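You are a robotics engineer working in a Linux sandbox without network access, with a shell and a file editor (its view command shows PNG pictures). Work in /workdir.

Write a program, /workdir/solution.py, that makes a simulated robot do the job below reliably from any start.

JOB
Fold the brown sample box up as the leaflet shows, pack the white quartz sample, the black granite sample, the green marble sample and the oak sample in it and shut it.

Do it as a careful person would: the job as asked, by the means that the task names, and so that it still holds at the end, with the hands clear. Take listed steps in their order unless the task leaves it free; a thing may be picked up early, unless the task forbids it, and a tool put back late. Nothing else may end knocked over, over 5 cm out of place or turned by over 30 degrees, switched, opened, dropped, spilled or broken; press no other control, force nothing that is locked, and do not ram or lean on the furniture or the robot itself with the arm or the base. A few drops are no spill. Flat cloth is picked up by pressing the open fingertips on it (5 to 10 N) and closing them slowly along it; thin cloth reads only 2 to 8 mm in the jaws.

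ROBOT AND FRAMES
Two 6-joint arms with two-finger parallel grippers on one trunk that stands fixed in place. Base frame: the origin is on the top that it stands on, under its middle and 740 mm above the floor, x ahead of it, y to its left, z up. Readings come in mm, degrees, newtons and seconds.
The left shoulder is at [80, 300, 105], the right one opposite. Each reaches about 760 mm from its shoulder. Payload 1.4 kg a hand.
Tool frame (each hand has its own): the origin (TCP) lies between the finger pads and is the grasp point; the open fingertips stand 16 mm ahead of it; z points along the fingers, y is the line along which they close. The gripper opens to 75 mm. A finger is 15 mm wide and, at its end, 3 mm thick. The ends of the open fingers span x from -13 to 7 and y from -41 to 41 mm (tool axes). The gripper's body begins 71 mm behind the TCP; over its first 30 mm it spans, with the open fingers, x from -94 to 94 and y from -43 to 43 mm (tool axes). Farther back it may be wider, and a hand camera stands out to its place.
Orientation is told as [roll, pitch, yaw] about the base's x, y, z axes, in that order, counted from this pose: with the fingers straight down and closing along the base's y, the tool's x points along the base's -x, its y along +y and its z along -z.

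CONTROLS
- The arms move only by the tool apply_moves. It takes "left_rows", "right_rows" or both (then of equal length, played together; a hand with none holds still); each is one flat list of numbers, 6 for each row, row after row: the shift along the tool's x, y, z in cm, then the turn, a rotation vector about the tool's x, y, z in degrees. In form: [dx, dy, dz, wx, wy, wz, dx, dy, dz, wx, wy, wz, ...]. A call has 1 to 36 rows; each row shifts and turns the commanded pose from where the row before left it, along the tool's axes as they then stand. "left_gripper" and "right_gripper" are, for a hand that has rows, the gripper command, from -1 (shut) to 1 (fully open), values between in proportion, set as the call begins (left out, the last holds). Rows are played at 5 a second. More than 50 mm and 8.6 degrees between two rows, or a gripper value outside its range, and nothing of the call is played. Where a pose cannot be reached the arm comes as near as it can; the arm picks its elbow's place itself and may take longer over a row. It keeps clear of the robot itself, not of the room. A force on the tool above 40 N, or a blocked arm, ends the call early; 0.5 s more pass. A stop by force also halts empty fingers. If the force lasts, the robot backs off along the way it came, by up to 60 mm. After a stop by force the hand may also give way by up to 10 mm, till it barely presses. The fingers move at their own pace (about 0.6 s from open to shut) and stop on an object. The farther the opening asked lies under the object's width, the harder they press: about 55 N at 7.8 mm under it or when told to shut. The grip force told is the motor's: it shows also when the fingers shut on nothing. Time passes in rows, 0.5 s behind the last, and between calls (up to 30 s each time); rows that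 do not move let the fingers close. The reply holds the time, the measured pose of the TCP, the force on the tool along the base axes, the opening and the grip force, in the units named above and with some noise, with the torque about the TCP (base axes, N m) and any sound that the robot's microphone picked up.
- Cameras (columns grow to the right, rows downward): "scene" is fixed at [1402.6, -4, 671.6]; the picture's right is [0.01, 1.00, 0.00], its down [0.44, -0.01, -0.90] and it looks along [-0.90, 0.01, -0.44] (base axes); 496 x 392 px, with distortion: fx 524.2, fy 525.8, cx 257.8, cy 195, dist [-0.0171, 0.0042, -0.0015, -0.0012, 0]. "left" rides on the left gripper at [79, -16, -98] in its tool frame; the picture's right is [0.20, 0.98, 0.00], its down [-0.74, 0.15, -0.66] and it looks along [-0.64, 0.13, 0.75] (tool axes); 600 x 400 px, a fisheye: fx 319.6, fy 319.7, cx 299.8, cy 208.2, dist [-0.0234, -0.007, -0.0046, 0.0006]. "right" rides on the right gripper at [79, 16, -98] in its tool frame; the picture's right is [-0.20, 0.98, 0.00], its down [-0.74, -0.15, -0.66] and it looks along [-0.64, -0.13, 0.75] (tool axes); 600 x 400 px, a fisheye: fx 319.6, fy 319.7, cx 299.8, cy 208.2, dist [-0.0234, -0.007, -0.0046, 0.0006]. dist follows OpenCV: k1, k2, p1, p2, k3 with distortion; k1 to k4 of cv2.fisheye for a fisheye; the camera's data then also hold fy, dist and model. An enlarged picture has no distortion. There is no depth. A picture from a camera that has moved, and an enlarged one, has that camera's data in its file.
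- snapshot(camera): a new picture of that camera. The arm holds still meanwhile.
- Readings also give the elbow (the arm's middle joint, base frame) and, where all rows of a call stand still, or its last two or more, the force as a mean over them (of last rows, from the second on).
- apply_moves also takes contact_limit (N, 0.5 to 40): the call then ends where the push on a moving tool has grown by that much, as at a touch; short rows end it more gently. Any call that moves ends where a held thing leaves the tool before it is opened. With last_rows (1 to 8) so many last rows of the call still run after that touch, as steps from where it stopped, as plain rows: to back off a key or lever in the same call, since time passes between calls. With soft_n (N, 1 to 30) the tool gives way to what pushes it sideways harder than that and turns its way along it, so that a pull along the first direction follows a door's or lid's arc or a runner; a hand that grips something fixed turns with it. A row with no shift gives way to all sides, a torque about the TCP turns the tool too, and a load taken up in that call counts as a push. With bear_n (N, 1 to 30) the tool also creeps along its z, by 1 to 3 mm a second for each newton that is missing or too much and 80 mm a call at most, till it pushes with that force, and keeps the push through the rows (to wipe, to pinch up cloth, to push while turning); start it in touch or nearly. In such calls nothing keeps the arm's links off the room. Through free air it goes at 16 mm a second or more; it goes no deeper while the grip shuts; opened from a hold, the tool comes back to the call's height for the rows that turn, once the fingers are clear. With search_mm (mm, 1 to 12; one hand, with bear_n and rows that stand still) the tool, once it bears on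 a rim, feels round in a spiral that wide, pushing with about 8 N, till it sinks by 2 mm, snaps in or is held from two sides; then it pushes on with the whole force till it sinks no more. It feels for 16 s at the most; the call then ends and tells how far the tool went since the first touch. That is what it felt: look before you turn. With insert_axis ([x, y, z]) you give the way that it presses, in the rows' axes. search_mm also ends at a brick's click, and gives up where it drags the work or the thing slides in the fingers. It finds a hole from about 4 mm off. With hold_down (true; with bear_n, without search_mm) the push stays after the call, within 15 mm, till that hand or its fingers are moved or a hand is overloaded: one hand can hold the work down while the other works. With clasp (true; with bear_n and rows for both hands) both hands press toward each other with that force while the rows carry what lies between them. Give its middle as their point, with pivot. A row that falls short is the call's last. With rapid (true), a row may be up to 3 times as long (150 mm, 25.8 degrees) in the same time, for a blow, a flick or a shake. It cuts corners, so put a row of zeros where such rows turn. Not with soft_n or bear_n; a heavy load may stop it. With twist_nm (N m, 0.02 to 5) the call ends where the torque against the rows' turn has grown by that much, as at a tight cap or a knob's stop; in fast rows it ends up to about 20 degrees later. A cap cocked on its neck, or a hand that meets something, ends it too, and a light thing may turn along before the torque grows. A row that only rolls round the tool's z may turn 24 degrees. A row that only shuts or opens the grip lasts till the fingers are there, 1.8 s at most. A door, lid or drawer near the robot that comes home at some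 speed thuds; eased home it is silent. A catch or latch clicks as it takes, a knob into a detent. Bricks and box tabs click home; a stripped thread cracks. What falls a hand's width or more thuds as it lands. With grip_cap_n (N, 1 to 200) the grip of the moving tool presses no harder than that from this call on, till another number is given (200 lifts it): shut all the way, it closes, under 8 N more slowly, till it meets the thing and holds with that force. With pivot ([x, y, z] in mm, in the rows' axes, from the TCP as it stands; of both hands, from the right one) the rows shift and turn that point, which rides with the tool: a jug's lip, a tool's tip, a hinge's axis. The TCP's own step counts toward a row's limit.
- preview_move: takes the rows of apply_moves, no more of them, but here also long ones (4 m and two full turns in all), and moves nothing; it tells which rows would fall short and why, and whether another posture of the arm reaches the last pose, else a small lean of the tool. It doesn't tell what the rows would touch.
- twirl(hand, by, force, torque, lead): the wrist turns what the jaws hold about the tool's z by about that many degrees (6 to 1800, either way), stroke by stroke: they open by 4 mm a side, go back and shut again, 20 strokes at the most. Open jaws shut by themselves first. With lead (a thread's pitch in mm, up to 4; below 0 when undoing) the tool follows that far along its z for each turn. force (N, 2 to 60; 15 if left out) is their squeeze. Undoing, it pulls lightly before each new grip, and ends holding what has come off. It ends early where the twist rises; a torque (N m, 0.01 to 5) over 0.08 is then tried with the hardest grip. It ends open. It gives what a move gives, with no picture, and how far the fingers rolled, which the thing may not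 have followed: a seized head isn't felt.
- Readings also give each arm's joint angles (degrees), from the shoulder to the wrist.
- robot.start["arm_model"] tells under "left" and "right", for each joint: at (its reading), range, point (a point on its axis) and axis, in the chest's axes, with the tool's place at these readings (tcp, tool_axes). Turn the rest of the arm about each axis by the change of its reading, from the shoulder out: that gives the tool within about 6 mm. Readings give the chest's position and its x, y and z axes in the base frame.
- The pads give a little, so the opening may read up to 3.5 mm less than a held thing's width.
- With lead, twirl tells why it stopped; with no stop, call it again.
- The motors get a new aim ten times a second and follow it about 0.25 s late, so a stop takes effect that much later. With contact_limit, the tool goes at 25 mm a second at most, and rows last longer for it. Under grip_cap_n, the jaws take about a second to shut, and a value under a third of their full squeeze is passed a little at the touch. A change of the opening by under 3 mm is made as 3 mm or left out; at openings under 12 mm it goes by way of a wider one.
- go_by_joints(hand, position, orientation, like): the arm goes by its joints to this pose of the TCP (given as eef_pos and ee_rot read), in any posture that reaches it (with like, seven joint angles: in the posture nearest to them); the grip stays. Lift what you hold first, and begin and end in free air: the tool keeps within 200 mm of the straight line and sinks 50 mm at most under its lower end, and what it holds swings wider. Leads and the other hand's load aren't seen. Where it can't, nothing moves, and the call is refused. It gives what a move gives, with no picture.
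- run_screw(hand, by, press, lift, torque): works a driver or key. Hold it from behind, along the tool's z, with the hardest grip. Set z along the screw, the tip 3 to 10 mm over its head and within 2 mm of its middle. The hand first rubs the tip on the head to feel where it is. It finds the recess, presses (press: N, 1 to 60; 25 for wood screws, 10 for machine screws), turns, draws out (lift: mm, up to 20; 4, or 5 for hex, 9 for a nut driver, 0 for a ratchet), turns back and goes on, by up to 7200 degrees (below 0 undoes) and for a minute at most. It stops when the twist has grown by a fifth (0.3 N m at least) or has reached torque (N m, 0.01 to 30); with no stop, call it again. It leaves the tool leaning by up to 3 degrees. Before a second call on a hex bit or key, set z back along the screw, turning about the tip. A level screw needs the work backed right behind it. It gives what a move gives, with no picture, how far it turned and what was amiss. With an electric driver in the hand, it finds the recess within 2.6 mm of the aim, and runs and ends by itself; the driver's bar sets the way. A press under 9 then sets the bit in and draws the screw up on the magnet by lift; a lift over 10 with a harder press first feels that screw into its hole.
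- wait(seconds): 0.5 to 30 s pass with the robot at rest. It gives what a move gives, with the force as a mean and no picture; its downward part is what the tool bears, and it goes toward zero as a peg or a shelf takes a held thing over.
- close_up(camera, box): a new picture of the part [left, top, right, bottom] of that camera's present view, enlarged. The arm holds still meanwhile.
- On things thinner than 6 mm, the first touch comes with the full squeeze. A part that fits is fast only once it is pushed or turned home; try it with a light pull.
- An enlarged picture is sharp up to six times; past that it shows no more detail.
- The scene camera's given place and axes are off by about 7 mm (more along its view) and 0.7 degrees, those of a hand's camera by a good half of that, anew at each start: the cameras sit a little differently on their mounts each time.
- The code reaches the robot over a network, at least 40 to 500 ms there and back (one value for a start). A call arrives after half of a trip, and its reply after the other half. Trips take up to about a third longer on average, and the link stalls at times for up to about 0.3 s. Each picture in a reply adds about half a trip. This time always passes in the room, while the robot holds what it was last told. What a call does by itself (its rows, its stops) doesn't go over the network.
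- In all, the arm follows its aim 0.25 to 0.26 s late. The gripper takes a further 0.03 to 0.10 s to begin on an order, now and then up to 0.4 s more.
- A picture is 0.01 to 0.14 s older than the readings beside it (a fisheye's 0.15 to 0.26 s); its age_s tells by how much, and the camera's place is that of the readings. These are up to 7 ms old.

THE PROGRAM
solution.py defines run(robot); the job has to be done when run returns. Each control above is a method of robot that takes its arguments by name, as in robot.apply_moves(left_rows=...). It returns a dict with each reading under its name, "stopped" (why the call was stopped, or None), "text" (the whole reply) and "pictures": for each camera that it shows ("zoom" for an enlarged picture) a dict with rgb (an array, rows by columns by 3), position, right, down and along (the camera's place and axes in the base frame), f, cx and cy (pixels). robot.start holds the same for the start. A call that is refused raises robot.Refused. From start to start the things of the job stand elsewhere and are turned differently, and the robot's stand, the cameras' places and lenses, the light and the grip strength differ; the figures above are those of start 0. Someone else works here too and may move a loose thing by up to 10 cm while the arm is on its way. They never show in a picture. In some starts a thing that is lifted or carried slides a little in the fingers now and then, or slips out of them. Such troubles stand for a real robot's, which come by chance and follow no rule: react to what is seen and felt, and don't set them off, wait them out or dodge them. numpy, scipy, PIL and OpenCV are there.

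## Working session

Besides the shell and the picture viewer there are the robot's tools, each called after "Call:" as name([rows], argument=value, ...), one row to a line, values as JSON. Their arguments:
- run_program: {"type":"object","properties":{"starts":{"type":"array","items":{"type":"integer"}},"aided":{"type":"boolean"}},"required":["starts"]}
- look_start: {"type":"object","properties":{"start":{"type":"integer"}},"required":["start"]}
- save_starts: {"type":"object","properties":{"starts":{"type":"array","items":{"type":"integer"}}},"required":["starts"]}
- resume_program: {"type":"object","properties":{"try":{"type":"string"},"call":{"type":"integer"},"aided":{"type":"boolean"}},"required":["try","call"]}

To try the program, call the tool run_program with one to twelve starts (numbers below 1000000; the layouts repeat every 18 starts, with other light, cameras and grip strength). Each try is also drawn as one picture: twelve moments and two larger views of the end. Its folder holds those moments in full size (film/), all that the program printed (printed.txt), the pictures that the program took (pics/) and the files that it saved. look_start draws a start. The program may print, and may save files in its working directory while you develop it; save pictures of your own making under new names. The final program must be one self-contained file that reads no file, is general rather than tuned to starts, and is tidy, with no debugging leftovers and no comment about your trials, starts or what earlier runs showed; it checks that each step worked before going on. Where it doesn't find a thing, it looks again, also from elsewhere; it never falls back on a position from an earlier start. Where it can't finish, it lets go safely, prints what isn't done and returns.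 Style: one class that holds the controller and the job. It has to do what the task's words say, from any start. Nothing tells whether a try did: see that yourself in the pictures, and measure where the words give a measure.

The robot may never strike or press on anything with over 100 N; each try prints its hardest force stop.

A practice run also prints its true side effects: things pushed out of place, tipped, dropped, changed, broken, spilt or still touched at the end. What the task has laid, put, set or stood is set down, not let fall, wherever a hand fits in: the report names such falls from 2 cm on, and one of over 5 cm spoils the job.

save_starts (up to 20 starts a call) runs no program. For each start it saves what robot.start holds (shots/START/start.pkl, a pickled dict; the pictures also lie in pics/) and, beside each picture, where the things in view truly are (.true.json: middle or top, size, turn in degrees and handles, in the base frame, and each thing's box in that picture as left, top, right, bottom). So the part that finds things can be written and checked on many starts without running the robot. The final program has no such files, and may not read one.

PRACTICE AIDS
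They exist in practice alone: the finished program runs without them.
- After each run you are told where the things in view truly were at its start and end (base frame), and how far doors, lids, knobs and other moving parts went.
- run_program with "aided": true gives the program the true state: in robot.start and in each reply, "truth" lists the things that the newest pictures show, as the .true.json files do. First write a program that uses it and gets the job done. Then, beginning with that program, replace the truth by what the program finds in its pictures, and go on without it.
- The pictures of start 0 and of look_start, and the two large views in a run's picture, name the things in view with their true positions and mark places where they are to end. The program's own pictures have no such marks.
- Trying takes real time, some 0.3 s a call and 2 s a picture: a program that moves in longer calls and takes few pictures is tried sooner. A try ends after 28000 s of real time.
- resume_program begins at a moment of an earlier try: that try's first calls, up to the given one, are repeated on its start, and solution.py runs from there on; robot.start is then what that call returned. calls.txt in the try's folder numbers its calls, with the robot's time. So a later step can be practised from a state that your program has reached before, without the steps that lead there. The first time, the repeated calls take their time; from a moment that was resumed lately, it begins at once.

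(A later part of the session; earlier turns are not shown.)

View /workdir/pics/tmp.png

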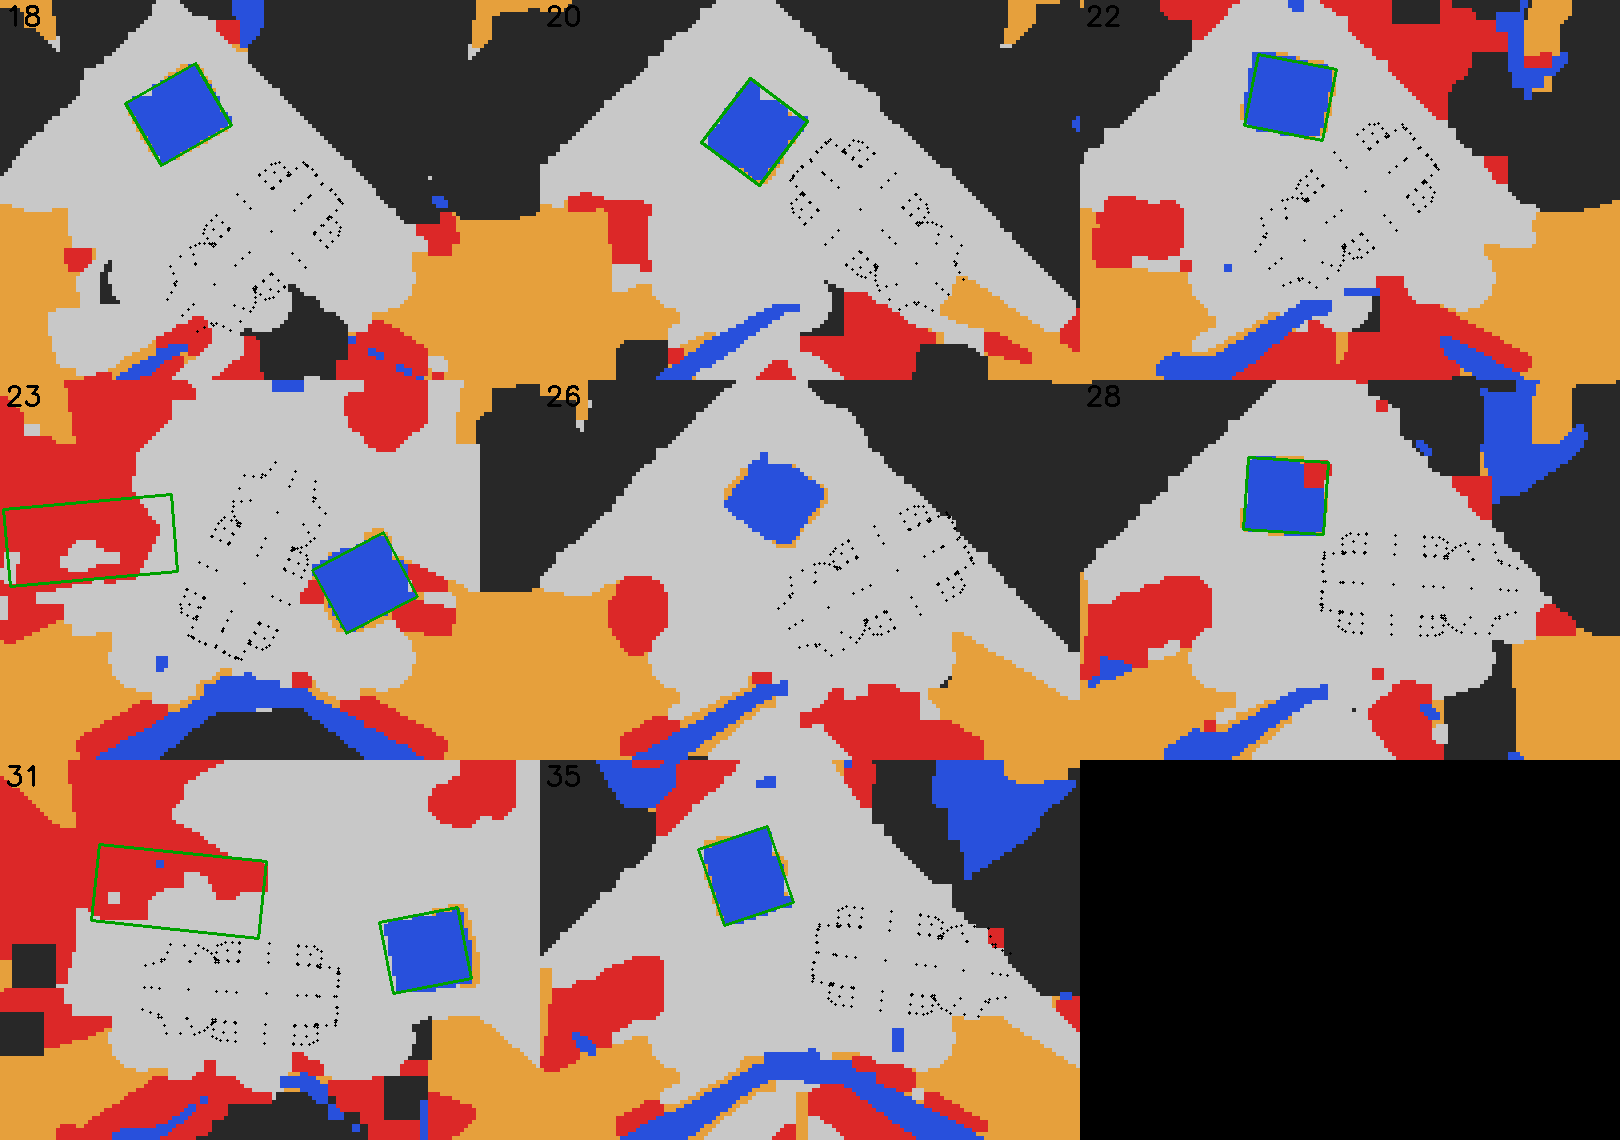

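```bash
cd /workdir; wc -l src/*; cat src/a_geometry.py src/b_box.py
```

```text
   209 src/a_geometry.py
   280 src/b_box.py
   190 src/c_pictures.py
   113 src/d_motion.py
   325 src/e_see.py
   225 src/f_plan.py
   317 src/g_fold.py
   224 src/h_job.py
  1883 total
"""Folds a flat mailer box as its leaflet shows, packs four samples in it and shuts it.

Lengths are in mm, angles in degrees, forces in N. Points are in the base frame unless they are said
to be in the box's frame: origin in the middle of its floor, X to its right, Y toward its lid.
"""
import re
from collections import Counter, namedtuple
from contextlib import suppress
from functools import partial, reduce
from itertools import product

import cv2
import numpy as np
from scipy import ndimage, optimize
from scipy.spatial.transform import Rotation

# ------------------------------------------------------------------------------------ geometry

EX, EY, UP = np.eye(3)
ZERO = np.zeros(3)
DOWN = np.diag([-1., 1., -1.])


def cos_sin(degrees):
    return np.cos(np.radians(degrees)), np.sin(np.radians(degrees))


def wrap(degrees):
    return (degrees + 180) % 360 - 180


def length(vectors):
    return np.sqrt(dot(vectors, vectors))


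def dot(a, b):
    return np.einsum('...i,...i', a, b)


def toward(azimuth):
    c, s = cos_sin(azimuth)
    return np.stack([c, s, 0 * c], -1)


def azimuth_of(vector):
    return np.degrees(np.arctan2(vector[..., 1], vector[..., 0]))


def turn_by(vectors):
    if np.ndim(vectors) == 1:
        return cv2.Rodrigues(np.radians(vectors))[0]
    return Rotation.from_rotvec(np.radians(vectors).reshape(-1, 3)).as_matrix().reshape(*vectors.shape, 3)


def turn_of(axes):
    return np.degrees(Rotation.from_matrix(axes).as_rotvec())


def tool(heading, lean=0., lean_to=0.):
    """Axes of a hand that points down, its camera behind `heading`, its wrist leant toward `lean_to`."""
    return turn_by(lean * toward(lean_to + 90)) @ turn_by(heading * UP) @ DOWN


def fingers(along, edge):
    """Axes of a hand whose fingers point `along`, with their straight edge toward `edge`."""
    x = edge - along * (edge @ along)
    x = x / length(x)
    return np.stack([x, np.cross(along, x), along], 1)


# ------------------------------------------------------------------------------------ the arms

HANDS = ('left', 'right')
OTHER = {'left': 'right', 'right': 'left'}
SIDE = {'left': 1, 'right': -1}
FOOT = {hand: np.array([60., 300. * SIDE[hand], 105.]) for hand in HANDS}
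LOW = np.array([-148., -88., 2., -88., -88., -118.])
HIGH = np.array([148., 118., 175., 88., 88., 118.])
STIFFNESS = np.array([80., 80., 80., 10., 10., 10.])          # N m / rad
UPPER_ARM, FOREARM, FOREARM_BEND, WRIST_LINK = 264., 252.24, 13.76, 74.
FULL_GRIP = 200.
TIP = np.array([-3., 0., 16.])                                # the fingertips' middle, from the TCP
WRIST_TO_TIP = np.array([44., 0., 166.3]) + TIP


def links(hand, joints):
    """Origins [..., 5, 3] and axes [..., 5, 3, 3] of foot, upper arm, forearm, wrist and fingertips."""
    swing, q2, q3, q4, q5, q6 = np.moveaxis(joints, -1, 0)
    out, side = toward(swing), toward(swing + 90)

    def pitched(angle):
        c, s = cos_sin(angle[..., None])
        return np.stack([c * out - s * UP, side, s * out + c * UP], -1)

    foot, upper, fore, wrist = map(pitched, (0 * q2, q2, q2 + q3 - FOREARM_BEND, q2 + q3 + q4))
    (c5, s5), (c6, s6) = cos_sin(q5[..., None]), cos_sin(q6[..., None])
    across = c5 * side - s5 * wrist[..., 2]
    tip = np.stack([c6 * wrist[..., 0] + s6 * across, c6 * across - s6 * wrist[..., 0],
                    c5 * wrist[..., 2] + s5 * side], -1)
    steps = [FOOT[hand] + 0 * out, 20 * out, UPPER_ARM * upper[..., 2],
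             FOREARM * fore[..., 2] + WRIST_LINK * wrist[..., 2], tip @ WRIST_TO_TIP]
    return np.cumsum(np.stack(steps, -2), -2), np.stack([foot, upper, fore, wrist, tip], -3)


def forward(hand, joints):
    origins, axes = links(hand, joints)
    return origins[..., 4, :], axes[..., 4, :, :]


def inverse(hand, tip, axes):
    """Joint angles for a pose of the fingertips; not a number where it lies beyond the arm's length."""
    wrist = tip - axes @ WRIST_TO_TIP - FOOT[hand]
    swing = azimuth_of(wrist)
    out, side, x, z = toward(swing), toward(swing + 90), axes[..., 0], axes[..., 2]
    pitch = np.degrees(np.arctan2(dot(z, out), z[..., 2]))
    pitch = (pitch + 45) % 360 - 45
    c, s = cos_sin(pitch)
    far, high = dot(wrist, out) - WRIST_LINK * s - 20, wrist[..., 2] - WRIST_LINK * c
    cosine = (far ** 2 + high ** 2 - UPPER_ARM ** 2 - FOREARM ** 2) / (2 * UPPER_ARM * FOREARM)
    bend = np.arccos(np.where(abs(cosine) <= 1, cosine, np.nan))
    q2 = np.degrees(np.arctan2(far, high) - np.arctan2(FOREARM * np.sin(bend), UPPER_ARM + FOREARM * np.cos(bend)))
    q3 = np.degrees(bend) + FOREARM_BEND
    level = c[..., None] * out - s[..., None] * UP
    q5 = np.degrees(np.arcsin(np.clip(dot(z, side), -1, 1)))
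    q6 = np.degrees(np.arctan2(dot(np.cross(level, x), z), dot(level, x)))
    return np.stack([swing, q2, q3, pitch - q2 - q3, q5, q6], -1)


def joints_for(hand, aim):
    """Joint angles for aims. Where its wrist would bend too far, a hand leans toward its foot: more so high up."""
    joints = inverse(hand, aim.tip, aim.axes)
    lean = np.clip(1.3 * np.nan_to_num(joints[..., 3] - 82), 0, np.interp(aim.tip[..., 2], [45, 75], [2, 15]))
    return inverse(hand, aim.tip, turn_by(lean[..., None] * toward(joints[..., 0] - 90)) @ aim.axes)


def spare(joints):
    """How far the joints are from their limits."""
    return np.nan_to_num(np.minimum(joints - LOW, HIGH - joints), nan=-99.).min(-1)


def levers(hand, joints):
    """Joint torques (N m) for each newton of push at the fingertips, and for each N m of twist."""
    origins, axes = links(hand, joints)
    points = origins[..., [0, 1, 2, 3, 3, 3], :]
    points[..., 3, :] -= WRIST_LINK * axes[..., 3, :, 2]
    side = axes[..., 0, :, 1]
    about = np.stack([axes[..., 0, :, 2], side, side, side, -axes[..., 3, :, 0], axes[..., 4, :, 2]], -2)
    return np.cross(about, origins[..., 4:, :] - points) / 1000, about


def bent(hand, joints, push, twist):
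    """The joint angles to ask for, so that the soft arm stands at `joints` while it pushes and twists."""
    per_push, per_twist = levers(hand, joints)
    return joints + np.degrees((dot(per_push, push[..., None, :]) + dot(per_twist, twist[..., None, :])) / STIFFNESS)


# An arm's bulk as balls: link, middle in that link's axes, radius. The fingers' balls come last.
BULK = np.array(
    [(0, 0, 0, z, 56) for z in (-65, 0)]
    + [(1, 0, 0, z, 42) for z in (60, 115, 170, 220, 264)]
    + [(2, -55 + 55 * t, 0, 25 + 227 * t, 37) for t in np.linspace(0, .85, 6)]
    + [(3, 0, 0, -74, 48)] + [(3, x, 0, 0, 42) for x in (-65, -25, 15)]
    + [(4, -41, 0, -145, 33)] + [(4, x, y, -102, 24) for x in (-72, -41, -10) for y in (-22, 22)]
    + [(4, 40, -8, -110, 17), (4, 82, -16, -116, 19)]
    + [(4, x, y * (r - 5), z, r) for x, z, r in ((0, -6, 6), (0, -28, 9), (0, -56, 12), (-25, -30, 9), (-52, -58, 12))
       for y in (-1, 1)], float)
RADII = BULK[:, 4]
FIRST_FOREARM, FIRST_WRIST, FIRST_HAND, FIRST_FINGER = 7, 13, 17, len(BULK) - 10
TABLE_WEIGHT = np.where(np.arange(len(BULK)) < FIRST_FINGER, 1, 3)      # fingers have to come close to the table
TABLE_GRACE = np.where(BULK[:, 3] == -6, 99, 0)
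POLE_RADIUS, POLE_FOOT_RADIUS, POLE_FOOT_HEIGHT = 28., 50., 95.


def hand_balls(hand, tip, axes, jaws):
    """Middles [..., ball, 3] of the balls that make up a hand."""
    local = BULK[FIRST_HAND:, 1:4] * [1, SIDE[hand], 1]
    apart = np.sign(local * EY) * (np.arange(FIRST_HAND, len(BULK)) >= FIRST_FINGER)[:, None] / 2
    return tip[..., None, :] + (local + apart * np.asarray(jaws)[..., None, None]) @ np.swapaxes(axes, -1, -2)


def balls(hand, joints, jaws):
    """Middles [..., ball, 3] of the balls that make up an arm."""
    origins, axes = links(hand, np.nan_to_num(joints))
    parts = [origins[..., link, None, :] + BULK[BULK[:, 0] == link, 1:4] @ np.swapaxes(axes[..., link, :, :], -1, -2)
             for link in range(4)]
    return np.concatenate(parts + [hand_balls(hand, origins[..., 4, :], axes[..., 4, :, :], jaws)], -2)


def gap_between(a, radii_a, b, radii_b):
    """The least gap between two sets of balls."""
    square = dot(a, a)[..., :, None] + dot(b, b)[..., None, :] - 2 * a @ np.swapaxes(b, -1, -2)
    return (np.sqrt(np.maximum(square, 0)) - radii_a[:, None] - radii_b).min((-1, -2))


def gap_between_arms(a, b):
    return gap_between(a[..., FIRST_FOREARM:, :], RADII[FIRST_FOREARM:], b[..., FIRST_FOREARM:, :], RADII[FIRST_FOREARM:])


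def gap_to_robot(middles):
    """An arm's least gap to the camera pole and to its own foot and upper arm."""
    rest, radii = middles[..., 2:, :], RADII[2:]
    out = length(rest[..., :2])
    pole = np.minimum(out - POLE_RADIUS, np.maximum(out - POLE_FOOT_RADIUS, rest[..., 2] - POLE_FOOT_HEIGHT)) - radii
    own = gap_between(middles[..., FIRST_HAND:, :], RADII[FIRST_HAND:], middles[..., :FIRST_FOREARM, :], RADII[:FIRST_FOREARM])
    return np.minimum(pole.min(-1), own - 12)


def gap_to_table(middles):
    return ((middles[..., 2] - RADII) * TABLE_WEIGHT + TABLE_GRACE)[..., 2:].min(-1)


# ------------------------------------------------------------------------------------ the box

CARD = 3.
HALF, WALL = 76.5, 48.                  # the floor's half width between creases; the walls' height
EAR_CREASE, TOP_CREASE, INNER_CREASE = 73.2, -124.5, -131.2
LID_CREASE, FLAP_CREASE, WING_CREASE = 124.5, 267.7, 71.8
FRONT_END, TAB_END, FLAP_END = -175.5, -178.7, 307.
NAME, END = {-1: 'left', 1: 'right'}, {-1: 'front', 1: 'back'}
FRONT = -90
Panel = namedtuple('Panel', 'parent crease outward outline')


def mirrored(half):
    return half + [(-x, y) for x, y in reversed(half)]


def flat_panels():
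    """Each panel of the flat blank: what it hangs on, a point of that crease, its way outward, its outline."""
    panels = {
        'floor': Panel(None, None, None, mirrored([(HALF, -HALF), (HALF, HALF)])),
        'front wall': Panel('floor', (0, -HALF), -EY, mirrored([(75.5, TOP_CREASE), (75.5, -HALF)])),
        'wall top': Panel('front wall', (0, TOP_CREASE), -EY, mirrored([(72.5, INNER_CREASE), (72.5, TOP_CREASE)])),
        'inner wall': Panel('wall top', (0, INNER_CREASE), -EY, mirrored([
            (26, FRONT_END), (26, TAB_END), (58, TAB_END), (58, FRONT_END), (71.7, FRONT_END), (71.7, INNER_CREASE)])),
        'back wall': Panel('floor', (0, HALF), EY, mirrored([(75.5, HALF), (75.5, LID_CREASE)])),
        'lid': Panel('back wall', (0, LID_CREASE), EY, mirrored([(WING_CREASE, LID_CREASE), (WING_CREASE, FLAP_CREASE)])),
        'lid flap': Panel('lid', (0, FLAP_CREASE), EY, mirrored([(66, FLAP_CREASE), (55, FLAP_END)]))}
    for sign, name in NAME.items():
        def outline(*points):
            return [(sign * x, y) for x, y in points[::sign]]

        side = f'{name} side'
        panels[side] = Panel('floor', (sign * HALF, 0), sign * EX, outline(
            (HALF, -EAR_CREASE), (124.3, -EAR_CREASE), (124.3, EAR_CREASE), (HALF, EAR_CREASE)))
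        panels[f'{name} front ear'] = Panel(side, (0, -EAR_CREASE), -EY, outline(
            (78.5, -131.7), (111, -131.7), (122.4, -113), (122.4, -EAR_CREASE), (78.5, -EAR_CREASE)))
        panels[f'{name} back ear'] = Panel(side, (0, EAR_CREASE), EY, outline(
            (78.5, EAR_CREASE), (122.4, EAR_CREASE), (122.4, 110), (113, 129.3), (78.5, 129.3)))
        panels[f'{name} lid wing'] = Panel('lid', (sign * WING_CREASE, 0), sign * EX, outline(
            (WING_CREASE, 131.5), (84, 134), (101, 152), (111, 176), (111, 245), (WING_CREASE, 259)))
    return panels


PANELS = flat_panels()
CREASES = [name for name in PANELS if name != 'floor']
POINT_OWNERS = [name for name, panel in PANELS.items() for _ in range(2 * len(panel.outline) + 1)]
LOCKED = {'front wall': 90, 'wall top': 85, 'inner wall': 95,
          **{f'{name} {part}': 89 for name in NAME.values() for part in ('side', 'front ear')}}


def hangs_on(name, creases):
    return name in creases or name != 'floor' and hangs_on(PANELS[name].parent, creases)


def folded(angles):
    """For each panel the turn and the shift that take it from the flat blank to its place in the box's frame."""
    places = {'floor': (np.eye(3), ZERO)}
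    for name in CREASES:
        panel = PANELS[name]
        point = np.array([*panel.crease, CARD / 2])
        turn = turn_by(angles[name] * np.array([panel.outward[1], -panel.outward[0], 0]))
        axes, shift = places[panel.parent]
        places[name] = axes @ turn, axes @ (point - turn @ point) + shift
    return places


def card_points(angles):
    """Points spread over the card: where they lie on the flat blank, and where they are in the box's frame."""
    flat, places = [], folded(angles)
    for name, panel in PANELS.items():
        corners = np.array([(x, y, CARD / 2) for x, y in panel.outline])
        flat.append(np.vstack([corners, (corners + np.roll(corners, 1, 0)) / 2, corners.mean(0)]))
    return np.vstack(flat), np.vstack([points @ places[name][0].T + places[name][1] for name, points in zip(PANELS, flat)])


def on_strip(wall, bend, along):
    """How far out and how high a point on the outside of the inner wall is, from the front wall's crease."""
    parts = np.array([(WALL, wall), (TOP_CREASE - INNER_CREASE, wall + min(bend, 90)), (along, wall + bend), (CARD / 2, wall + bend - 90)])
    c, s = cos_sin(parts[:, 1])
    return parts[:, 0] @ c, parts[:, 0] @ s + CARD / 2


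def on_lid(back, lid):
    """For these angles of the back wall and the lid: the middle of the lid's crease, and the ways along and into it."""
    c, s = cos_sin(back)
    origin = np.array([0, HALF + WALL * c, CARD / 2 + WALL * s])
    c, s = cos_sin(back + lid)
    return origin, np.array([0, c, s]), np.array([0, -s, c])


def gap_to_box(middles, radii, angles, names=PANELS):
    """The least gap between balls, given in the box's frame, and these panels."""
    places, gaps = folded(angles), []
    for name in names:
        axes, shift = places[name]
        outline = np.array(PANELS[name].outline)
        flat = (middles - shift) @ axes
        beyond = flat - np.clip(flat, [*outline.min(0), 0], [*outline.max(0), CARD])
        gaps.append((length(beyond) - radii).min(-1))
    return np.min(gaps, 0)


# A pose of the fingertips, with the force and the torque (N m) that they exert and the opening of the jaws.
Aim = namedtuple('Aim', 'tip axes jaws push twist', defaults=[0., ZERO, ZERO])


def raised(aim, by):
    return Aim(aim.tip + by * UP, aim.axes, aim.jaws)


def drawn_back(aim, by):
    return Aim(aim.tip - by * aim.axes[:, 2], aim.axes, aim.jaws)


def by_finger(point, axes, jaws, finger, push=ZERO):
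    """The aim that puts the pad of one finger (1 or -1 along the tool's y) on a point."""
    lever = axes[:, 1] * finger * jaws / 2
    return Aim(point - lever, axes, jaws, push, np.cross(lever, push) / 1000)


def across(point, outward, flip):
    """Makes aims for jaws that close across a crease, by the place of one finger's pad (1: the outer finger)."""
    azimuth = azimuth_of(outward)

    def aim(far, high, jaws, lean=0., push=(0, 0), finger=1):
        return by_finger(point + far * outward + high * UP, tool(azimuth + 90 * flip, lean, azimuth), jaws,
                         -flip * finger, push[0] * outward + push[1] * UP)
    return aim


def swept(at, radius, angle, lean, along, lift):
    """The aim of a pad on the edge of a strip at this angle, that pushes along the strip and lifts it."""
    c, s = cos_sin(angle)
    return at(radius * c + 1.5 * s, (radius + 2) * s * (1 - .1 * s ** 2), 40, lean, (-along * c - lift * s, lift * c - along * s))


def on_wall(wall, way, lean, jaws=0., tilt=0.):
    """The grip on the wall that lies toward the azimuth `wall`, with the box tipped back by `tilt`."""
    turn, hinge, along = turn_by(-tilt * EX), HALF * EY, wall + 90 * way
    tip = toward(wall) * (HALF + jaws / 4 if wall != FRONT else HALF - CARD) + 15 * toward(along) + 22 * UP
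    return Aim(hinge + turn @ (tip - hinge), turn @ tool(along + 180, lean, along), jaws)


def behind_lid(heading, back, lid, far=105., off=2., push=ZERO):
    """The aim of a finger on the lid's outside."""
    origin, along, inward = on_lid(back, lid)
    return Aim(origin + far * along - off * inward, tool(heading, np.interp(back + lid, [100, 160], [36, 25]), 90), 0., push)


def stacked(aims):
    return Aim(*(np.array(field, float) for field in zip(*aims)))


def picked(aims, index):
    return Aim(*(field[index] for field in aims))


def carried(aim, axes, origin):
    """Aims that are given in a frame, told in the frame outside."""
    def turned(vectors):
        return dot(axes, vectors[..., None, :])

    return Aim(turned(aim.tip) + origin, axes @ aim.axes, aim.jaws, turned(aim.push), turned(aim.twist))


def frame_of(place):
    """Axes and origin of a thing that stands at (x, y, yaw), or of a stack of them."""
    place = np.asarray(place, float)
    x = toward(place[..., 2])
    return np.stack([x, toward(place[..., 2] + 90), UP + 0 * x], -1), place * [1, 1, 0]


def shift_to(place, start):
    shift = np.asarray(place) - start
    shift[..., 2] = wrap(shift[..., 2])
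    return shift


def apart(places, place):
    """How far the box's walls have to go between places."""
    return length(shift_to(places, place) * [1, 1, 2.])


def bulk(hand, aim):
    """How far an aim is from the joints' limits, and the arm's balls, as it stands and as it is asked to."""
    joints = joints_for(hand, aim)
    asked = bent(hand, np.nan_to_num(joints), aim.push, aim.twist)
    return np.minimum(spare(joints), spare(asked)), balls(hand, joints, aim.jaws), balls(hand, asked, aim.jaws)


def clear_of_box(aims, angles):
    """The least gap between the box and either hand at these aims, leaving out the very fingertips."""
    kept = BULK[FIRST_HAND:, 3] != -6
    return np.min([gap_to_box(hand_balls(hand, aims.tip, aims.axes, aims.jaws)[..., kept, :], RADII[FIRST_HAND:][kept], angles)
                   for hand in HANDS], 0)


def presses(points, force, angles, high=2.):
    """Ways [way, aim] for a hand to hold the card down at one of these points."""
    aims = [Aim(np.array([*point, high]), tool(heading, lean, to), 0., -force * UP) for point in points
            for heading in range(0, 360, 45) for lean in (12, 26, 38) for to in range(0, 360, 45)]
    ways = stacked([stacked([raised(aim, 92 - high * .9), raised(aim, 8), raised(aim, -2), aim]) for aim in aims])
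    return picked(ways, clear_of_box(ways, angles)[:, -1] > 4)


def lid_way(heading, angles, last):
    """The aims of a finger that gets behind the lid, raises the back wall by it and bends the lid over to this angle."""
    back, lid = angles['back wall'], min(angles['lid'], last - 10)
    approach = ((185, 5), (160, 22), (135, 14)) if back + lid < 40 else ((135, 45), (130, 28), (125, 14))
    return ([behind_lid(heading, back, lid, far, off) for far, off in approach]
            + [behind_lid(heading, back + t * (90 - back), lid, 130 - 12 * t, 10 - 8 * t) for t in np.linspace(.2, 1, 5)]
            + [behind_lid(heading, 90, angle, push=-UP * angle / 70) for angle in np.linspace(lid, last, 7)[1:]])


def lid_lifts(angles):
    """Ways [way, aim] to hold the lid ajar."""
    return stacked([stacked(lid_way(heading, angles, 70)) for heading in (0, 180)])


def bearing(hold, push):
    """A hold that also bears against the other hand's push, as far as its own pressure lets it."""
    return hold._replace(push=hold.push + push * [1, 1, 0] * hold.push[..., 2:] / 25)


def drawn_in(hand, outward):
    """A hand held high and near its foot, swung outward by this angle."""
    azimuth = SIDE[hand] * outward
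    return Aim(FOOT[hand] * [1, 1, 0] + 235 * toward(azimuth) + 235 * UP, tool(azimuth, 24, azimuth + 180), 75.)


REST = {hand: drawn_in(hand, 25) for hand in HANDS}

# ------------------------------------------------------------------------------------ the samples

SAMPLE, SAMPLE_HEIGHT, TRAY_FLOOR, GRIP_HEIGHT = 45., 20., 4., 6.
SLOTS = {'white quartz': (-30, 32), 'black granite': (30, 32), 'green marble': (-30, -26), 'oak': (30, -26)}
PICK_LEANS = (-12, 0, 12, 24)

# ------------------------------------------------------------------------------------ the table

LEAST, FAIR, ENOUGH, AMPLE = 3., 9., 14., 40.                 # room to make do with, to stay for, to plan with, of no more use
CELL = 10.
CELLS = np.stack(np.meshgrid(np.arange(-300, 901, CELL), np.arange(-800, 801, CELL), 0., indexing='ij'), -1)[:, :, 0]
LOW_THINGS, TALL_THINGS = 30., 280.                           # how high they are taken to be
MOUNTS = np.array([(0, 0, POLE_FOOT_RADIUS)] + [(60, side * y, radius) for side in (1, -1) for y, radius in ((300, 56), (225, 45))])
PLACES = np.stack(np.meshgrid(np.arange(140, 501, 20.), np.arange(-300, 301, 20.), np.arange(-180, 180, 10.), indexing='ij'), -1)


def distances_to(cells):
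    """For each cell of the table's map, how far it is from the marked cells; below zero within them."""
    if not cells.any():
        return np.full(cells.shape, 999.)
    return CELL * (ndimage.distance_transform_edt(~cells) - ndimage.distance_transform_edt(cells) + cells - .5)


def looked_up(field, points):
    index = ((points[..., :2] - CELLS[0, 0, :2]) / CELL + .5).astype(int)
    return field[index[..., 0].clip(0, field.shape[0] - 1), index[..., 1].clip(0, field.shape[1] - 1)]


# A step of the job: the manoeuvre, its styles for each hand, the ways to hold the box for it (from the box's angles),
# and the angles that it should leave, each with the least that will do, or None where that is not measured.
Step = namedtuple('Step', 'words script styles holds result sample', defaults=[None])
MOST_TRIES = 5
Plan = namedtuple('Plan', 'step angles aims holds')
Choice = namedtuple('Choice', 'room hand style aims hold')


def is_done(step, angles):
    return all(angles[name] >= least for name, (_, least) in step.result.items() if least is not None)


def either_hand(*choices):
    return dict.fromkeys(HANDS, list(product(*choices)))


def after(angles, step):
    return {**angles, **{name: angle for name, (angle, _) in step.result.items()}}
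```

```bash
cd /workdir; cat src/c_pictures.py src/d_motion.py
```

```text
# ------------------------------------------------------------------------------------ pictures

# A picture with its camera's name and joint angles, the camera's place and axes as seen from the fingertips,
# its edge maps, sharp and softened, and which of its pixels are clear of the robot.
Shot = namedtuple('Shot', 'camera picture joints eye axes edges soft clear')
# Points on straight lines: their ways along them, and whether the line is a dark one or a step in colour.
Lines = namedtuple('Lines', 'points ways dark')
Fit = namedtuple('Fit', 'score match shown state certainty')
# A thing of a sample's size: how clearly it shows, its place, and its share of each sample's colour.
Block = namedtuple('Block', 'merit place shares')
DIRECTIONS = np.arange(0, 180, 15)
GOOD_MATCH = {'scene': .38, 'left': .24, 'right': .24}
MATCH = .2                                                    # the least share of its lines that a picture of the box shows
FINGER = np.array([(14, -4, 4), (14, 7, 4), (-12, -4, 4), (14, -4, -70), (14, 28, -62), (-95, -4, -62), (-95, 15, -62)])

# What is tracked, as one vector: the errors of both arms' joints and of the scene camera, the box's place,
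# its creases' angles, and an error of the camera that holds for one picture only.
ERRORS = {'left': slice(0, 6), 'right': slice(6, 12), 'scene': slice(12, 18)}
PLACE, ANGLES, JOLT = slice(18, 21), slice(21, 21 + len(CREASES)), slice(-6, None)
FIRST_DOUBTS = np.r_[[1.5, 1, 1, 1.5, 2, 2.5] * 2, 7, 7, 7, .7, .7, .7, 15, 15, 4, [.3] * len(CREASES), .7, .7, .7, .3, .3, .3]


def pixels(picture, rays):
    """Where rays, given along the camera's right, down and view, meet its picture."""
    x, y, z = np.moveaxis(rays, -1, 0)
    scale = 1 / np.maximum(z, 1)
    if picture.get('model') == 'fisheye':
        off = np.hypot(x, y) + 1e-9
        angle = np.minimum(np.arctan2(off, z), 1.4)
        scale = angle * np.polyval([*picture['dist'][::-1], 1], angle ** 2) / off
    return np.stack([picture['cx'] + picture['f'] * scale * x, picture['cy'] + picture.get('fy', picture['f']) * scale * y], -1)


def cells_of(image, spots):
    """The rows and columns of an image that lie nearest to these pixels."""
    return (spots[..., 1] + .5).clip(0, image.shape[-2] - 1).astype(int), (spots[..., 0] + .5).clip(0, image.shape[-1] - 1).astype(int)


def direction_across(ways):
    return np.round(azimuth_of(ways) / 15 + 6).astype(int) % len(DIRECTIONS)


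def edge_maps(rgb):
    """How strongly [kind, direction, row, column] a picture shows a step in colour (0) and a dark line (1)."""
    red, green, blue = np.log(np.moveaxis(rgb, -1, 0) + np.float32(12))
    tones = np.dstack([(red + green + blue) / 3, 1.25 * (red - blue), 4 * (green - .7 * red - .3 * blue)])
    y, x = np.mgrid[-9:10, -9:10]
    maps = np.zeros((2, len(DIRECTIONS), *red.shape), np.uint8)
    for index, (c, s) in enumerate(zip(*cos_sin(DIRECTIONS))):
        off, fade = x * c + y * s, np.exp(-(y * c - x * s) ** 2 / 24.5)
        step, bell = off * np.exp(-off ** 2 / 2.4) * fade, np.exp(-off ** 2 / 6.5) * fade
        line = bell * (off ** 2 - np.average(off ** 2, weights=bell))
        strength = np.stack([length(cv2.filter2D(tones, -1, step / abs(step).sum())) / .045,
                             cv2.filter2D(tones[..., 0], -1, line / abs(line).sum()).clip(0) / .0175])
        maps[:, index] = 255 * (strength / (strength + 1)) ** 2
    return maps


def tints(picture):
    """For each pixel, on a log scale: its brightness, its red over blue and its red over green."""
    red, green, blue = np.log(np.moveaxis(cv2.GaussianBlur(picture['rgb'], (0, 0), 1.5), -1, 0) + np.float32(12))
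    return np.stack([(red + green + blue) / 3, red - blue, red - green])


def sample_colours(bright, yellow, red):
    """Which pixels have the colour of each sample, in the order of SLOTS."""
    return np.array([(bright > 5.05) & (abs(yellow) < .33), bright < 4.15,
                     (red < .05) & (yellow > .1) & (bright < 5.35), (yellow > .75) & (bright > 4.4)])


def merged(blocks):
    """Joins what several pictures show of the same blocks. Polished stone can glare white, so white counts least."""
    groups = []
    for block in sorted(blocks, key=lambda block: -block.merit):
        near = [group for group in groups if length((group[0].place - block.place)[:2]) < SAMPLE - 5]
        if not near:
            groups.append([block])
        elif length((near[0][0].place - block.place)[:2]) < SAMPLE / 2:
            near[0].append(block)
    shares = [np.array([block.shares for block in group]) for group in groups]
    return [Block(sum(block.merit for block in group), group[0].place, np.r_[part[:, 0].min(), part[:, 1:].max(0)])
            for group, part in zip(groups, shares)]


def looks_like(shares, name, packed):
    """Whether a block with these shares of each colour can be this sample."""
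    shares = {other: share for other, share in zip(SLOTS, shares) if other not in packed}
    return max(shares.values()) <= max(shares[name], .2)


def woody(warmth, yellow, red):
    """Which pixels show wood or card, by their warmth against that of the best lit wood."""
    return ((warmth > -.14) | (yellow > .62) & (warmth > -.6)) & (red < .45)


def softened(maps, reach, around):
    """Edge maps that forgive a miss of `reach` cells, less what the grain shows in the cells around."""
    disc = cv2.getStructuringElement(cv2.MORPH_ELLIPSE, (2 * reach + 1,) * 2)
    soft = np.array([[cv2.GaussianBlur(cv2.dilate(part, disc), (0, 0), reach) for part in kind] for kind in maps], np.float32) / 255
    return soft - ndimage.uniform_filter(soft, (1, 1, around, around)) - .02


def along_outline(corners, step):
    """Points spread along an outline's longer sides, and their ways."""
    corners = np.array([(x, y, 0.) for x, y in corners])
    for start, way in zip(corners, np.roll(corners, -1, 0) - corners):
        count = round(length(way) / step)
        for part in (np.arange(count) + .5) / max(count, 1):
            yield start + part * way, way / length(way)


def flat_lines():
    """The edges, creases and slots of the flat blank on both of its faces, and the panel that each point is on."""
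    def on_crease(point, name):
        return name != 'floor' and abs((point[:2] - PANELS[name].crease) @ PANELS[name].outward[:2]) < .1

    rows = [((sign * x, -69.3, CARD), EX, True, 0) for sign in NAME for x in (31, 42, 53)]
    for index, (name, panel) in enumerate(PANELS.items()):
        for point, way in along_outline(panel.outline, 9):
            if not any(on_crease(point, child) for child in CREASES if PANELS[child].parent == name):
                rows += [(point + height * UP, way, on_crease(point, name), index) for height in (0, CARD)]
    *lines, owners = map(np.array, zip(*rows))
    return Lines(*lines), owners


FLAT_LINES, OWNERS = flat_lines()
BOUNDS = np.array([(np.min(panel.outline, 0), np.max(panel.outline, 0)) for panel in PANELS.values()])


def box_lines(angles, eye):
    """The card's lines in the box's frame, and which of them an eye sees there."""
    axes, shifts = map(np.array, zip(*folded(angles).values()))
    points, ways = dot(axes[OWNERS], FLAT_LINES.points[:, None]) + shifts[OWNERS], dot(axes[OWNERS], FLAT_LINES.ways[:, None])
    flat = np.array([0] + [angles[name] for name in CREASES])[OWNERS] < 25
    lines = Lines(points, ways, FLAT_LINES.dark & flat)
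    if eye is None:
        return lines, None
    starts, ends = (points - shifts[:, None]) @ axes, (eye - shifts[:, None]) @ axes
    share = (CARD / 2 - starts[..., 2]) / (ends - starts + 1e-9)[..., 2]
    met = (starts + share[..., None] * (ends - starts))[..., :2]
    hidden = (share > 0) & (share < 1) & (met > BOUNDS[:, :1] - .1).all(-1) & (met < BOUNDS[:, 1:] + .1).all(-1)
    return lines, ~hidden.any(0)


def mount_error(shots, jaws):
    """The shift of a hand's camera that puts the open fingertips where these pictures show them."""
    shot, grey = shots[0], np.max([shot.picture['rgb'] for shot in shots], 0).mean(-1)

    def spots(points, shift=ZERO):
        return pixels(shot.picture, (points - shot.eye - shift) @ shot.axes)

    tips, shown = np.array([(10, side * (jaws / 2 + 1.5), .5) for side in (-1, 1)]), []
    for tip in tips:
        patch = tip + np.arange(-36, 26, .25)[:, None, None] * UP + np.arange(-18, 18, .25)[:, None] * EY
        view = ndimage.gaussian_filter(ndimage.map_coordinates(grey, spots(patch).T[::-1], order=1).T, 1)
        finger, behind = np.percentile(view[:20], 8), np.median(view[-40:])
        labels = ndimage.label(view < (finger + behind) / 2)[0]
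        part = labels == np.bincount(labels[:5].ravel(), labels[:5].ravel() > 0).argmax()
        end = np.flatnonzero(part.sum(1) >= 6).max(initial=0)
        if behind < 1.7 * finger or not 40 < end < len(view) - 8 or part[end - 12].sum() > 40:
            return None
        shown.append(spots(patch[end, part[end - 5]].mean(0)))
    return optimize.least_squares(lambda shift: np.r_[(spots(tips, shift) - shown).ravel() / .6, shift / 3], ZERO).x


def sample_lines():
    corners = mirrored([(SAMPLE / 2, -SAMPLE / 2), (SAMPLE / 2, SAMPLE / 2)])
    rows = [(point + (TRAY_FLOOR + height) * UP, way, False) for point, way in along_outline(corners, 9) for height in (0, SAMPLE_HEIGHT)]
    return Lines(*map(np.array, zip(*rows)))


def square_grid(middle, count, cell):
    steps = cell * np.arange(-count, count + 1)
    return np.stack(np.meshgrid(middle[0] + steps, middle[1] + steps, 0., indexing='ij'), -1)[:, :, 0]


def peaks_of(merits, places, count, spacing):
    """The indices of the highest merits whose places lie well apart."""
    merits, peaks = merits.copy(), []
    for _ in range(count):
        peaks.append(np.unravel_index(merits.argmax(), merits.shape))
        merits[spacing(places, places[peaks[-1]]) < 1] = -np.inf
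    return peaks


def viewpoints(hand, target, distances):
    """Aims from which a hand's camera shows a point above its fingers."""
    axes = np.array([tool(heading, lean, azimuth_of(FOOT[hand] - target)) for heading in range(0, 360, 30) for lean in (0, 15, 30)])
    return stacked([Aim(target - turn @ [82 - .34 * far, -16 * SIDE[hand], .94 * far - 114], turn, 75.) for turn in axes for far in distances])


class BoxPacker:
    """The controller and the job. A step that fails raises RuntimeError."""

    def __init__(self, robot):
        self.robot = robot
        self.reading = robot.start
        self.offset = {camera: np.zeros(6) for camera in ERRORS}
        self.mount = {hand: ZERO for hand in HANDS}
        self.place, self.angles = np.array([-999., 0, 0]), dict.fromkeys(CREASES, 0.)
        self.doubts = np.diag(FIRST_DOUBTS ** 2)
        self.locked, self.samples, self.packed, self.carrying = False, {}, [], None
        self.lenses, self.tray = {}, np.zeros(CELLS.shape[:2], bool)
        self.to_thing = self.to_tall = self.to_void = np.full(CELLS.shape[:2], 999.)
        self.worker, self.holding, self.level, self.rehearsal = None, None, 0., None
        self.sent = {hand: self.read(hand) for hand in HANDS}
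        self.aim = {hand: Aim(*self.sent[hand], 75.) for hand in HANDS}
        self.heard, self.squeeze, self.tries = '', FULL_GRIP, Counter()

    # -------------------------------------------------------------------------------- moving

    def call(self, control, **arguments):
        reply = getattr(self.robot, control)(**arguments)
        if 'left_eef_pos' in reply:
            self.reading = reply
        self.heard += ''.join(line for line in reply['text'].split('\n') if line.startswith('heard'))
        return reply

    def read(self, hand):
        """The fingertips' pose as the motors tell it."""
        axes = Rotation.from_euler('xyz', self.reading[f'{hand}_ee_rot'], degrees=True).as_matrix() @ DOWN
        return np.array(self.reading[f'{hand}_eef_pos'], float) + axes @ TIP, axes

    def joints(self, hand):
        return inverse(hand, *self.read(hand)) + self.offset[hand]

    def pose(self, hand):
        return forward(hand, self.joints(hand))

    def jaws(self, hand):
        return self.reading[f'{hand}_opening']

    def felt(self, hand):
        """The force that the fingertips exert, from how far the soft joints trail their command."""
        joints = inverse(hand, *self.read(hand))
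        torque = STIFFNESS * np.radians(inverse(hand, *self.sent[hand]) - joints)
        weight = np.array([1, 1, 1, 4, 4, 4.])
        return np.linalg.lstsq(levers(hand, joints)[0] * weight[:, None], torque * weight, rcond=None)[0]

    def resync(self, hand):
        """In free air: gives the arm a known command, from which the rows count on."""
        tip, axes = self.read(hand)
        tip = tip + 10 * UP
        with suppress(self.robot.Refused):
            self.call('go_by_joints', hand=hand, position=(tip - axes @ TIP).tolist(),
                      orientation=Rotation.from_matrix(axes @ DOWN).as_euler('xyz', degrees=True).tolist())
            self.sent[hand] = tip, axes
        self.aim[hand] = Aim(*self.pose(hand), self.aim[hand].jaws)

    def move(self, ways, mm=30., still=0):
        """Takes the hands through their lists of aims together, by at most `mm` a row."""
        steps = {hand: [] for hand in ways}
        for index in range(max(map(len, ways.values()))):
            legs = {hand: (self.aim[hand], way[min(index, len(way) - 1)]) for hand, way in ways.items()}
            turns = {hand: turn_of(a.axes.T @ b.axes) for hand, (a, b) in legs.items()}
            count = int(np.ceil(max(max(length(b.tip - a.tip) / mm, length(turns[hand]) / 8, length(b.push - a.push) / 3.5, .5)
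                                    for hand, (a, b) in legs.items())))
            for hand, (a, b) in legs.items():
                steps[hand] += [Aim(a.tip + t * (b.tip - a.tip), a.axes @ turn_by(t * turns[hand]), b.jaws,
                                    a.push + t * (b.push - a.push), a.twist + t * (b.twist - a.twist))
                                for t in np.arange(1, count + 1) / count]
                self.aim[hand] = b
        poses = {}
        for hand, aims in steps.items():
            aims = stacked(aims + aims[-1:] * still)
            joints = joints_for(hand, aims)
            if spare(joints).min() < -8:
                self.aim.update({hand: Aim(*self.pose(hand), self.jaws(hand)) for hand in ways})
                raise RuntimeError(f'the {hand} hand does not reach')
            asked = bent(hand, joints, aims.push, aims.twist) - self.offset[hand]
            poses[hand] = list(zip(*forward(hand, np.clip(asked, LOW + 1, HIGH - 1))))
        self.play(poses)

    def play(self, poses):
        """Sends poses as rows. The jaws get the opening of the hands' last aims."""
        index, count = 0, len(next(iter(poses.values())))
        while index < count:
            rows, reached = {hand: [] for hand in poses}, []
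            while index < count and len(reached) < 36:
                shifts, turns = {}, {}
                for hand in poses:
                    (tip, axes), (next_tip, next_axes) = self.sent[hand], poses[hand][index]
                    shifts[hand] = (next_tip - next_axes @ TIP - tip + axes @ TIP) @ axes
                    turns[hand] = turn_of(axes.T @ next_axes)
                parts = 1 + int(max(max(length(shifts[hand]) / 49, length(turns[hand]) / 8.5) for hand in poses))
                for hand in poses:
                    tip, axes = self.sent[hand]
                    rows[hand] += [*(shifts[hand] / parts / 10), *(turns[hand] / parts)]
                    next_axes = axes @ turn_by(turns[hand] / parts)
                    self.sent[hand] = tip + axes @ shifts[hand] / parts + (next_axes - axes) @ TIP, next_axes
                reached.append(index)
                index += parts == 1
            reply = self.call('apply_moves', grip_cap_n=self.squeeze,
                              **{f'{hand}_rows': np.round(rows[hand], 4).tolist() for hand in poses},
                              **{f'{hand}_gripper': float(np.clip(self.aim[hand].jaws / 37.5 - 1, -1, 1)) for hand in poses})
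            trouble = reply['stopped'] or 'short by' in reply['text'] and 'a move fell short'
            if trouble:
                self.sent = {hand: self.read(hand) for hand in HANDS}
                if 'left the tool' not in trouble or self.carrying:
                    self.aim = {hand: Aim(*self.pose(hand), self.aim[hand].jaws) for hand in HANDS}
                    raise RuntimeError(trouble)
                index = reached[int(re.search(r'row (\d+)|$', trouble).group(1) or len(reached)) - 1]
```

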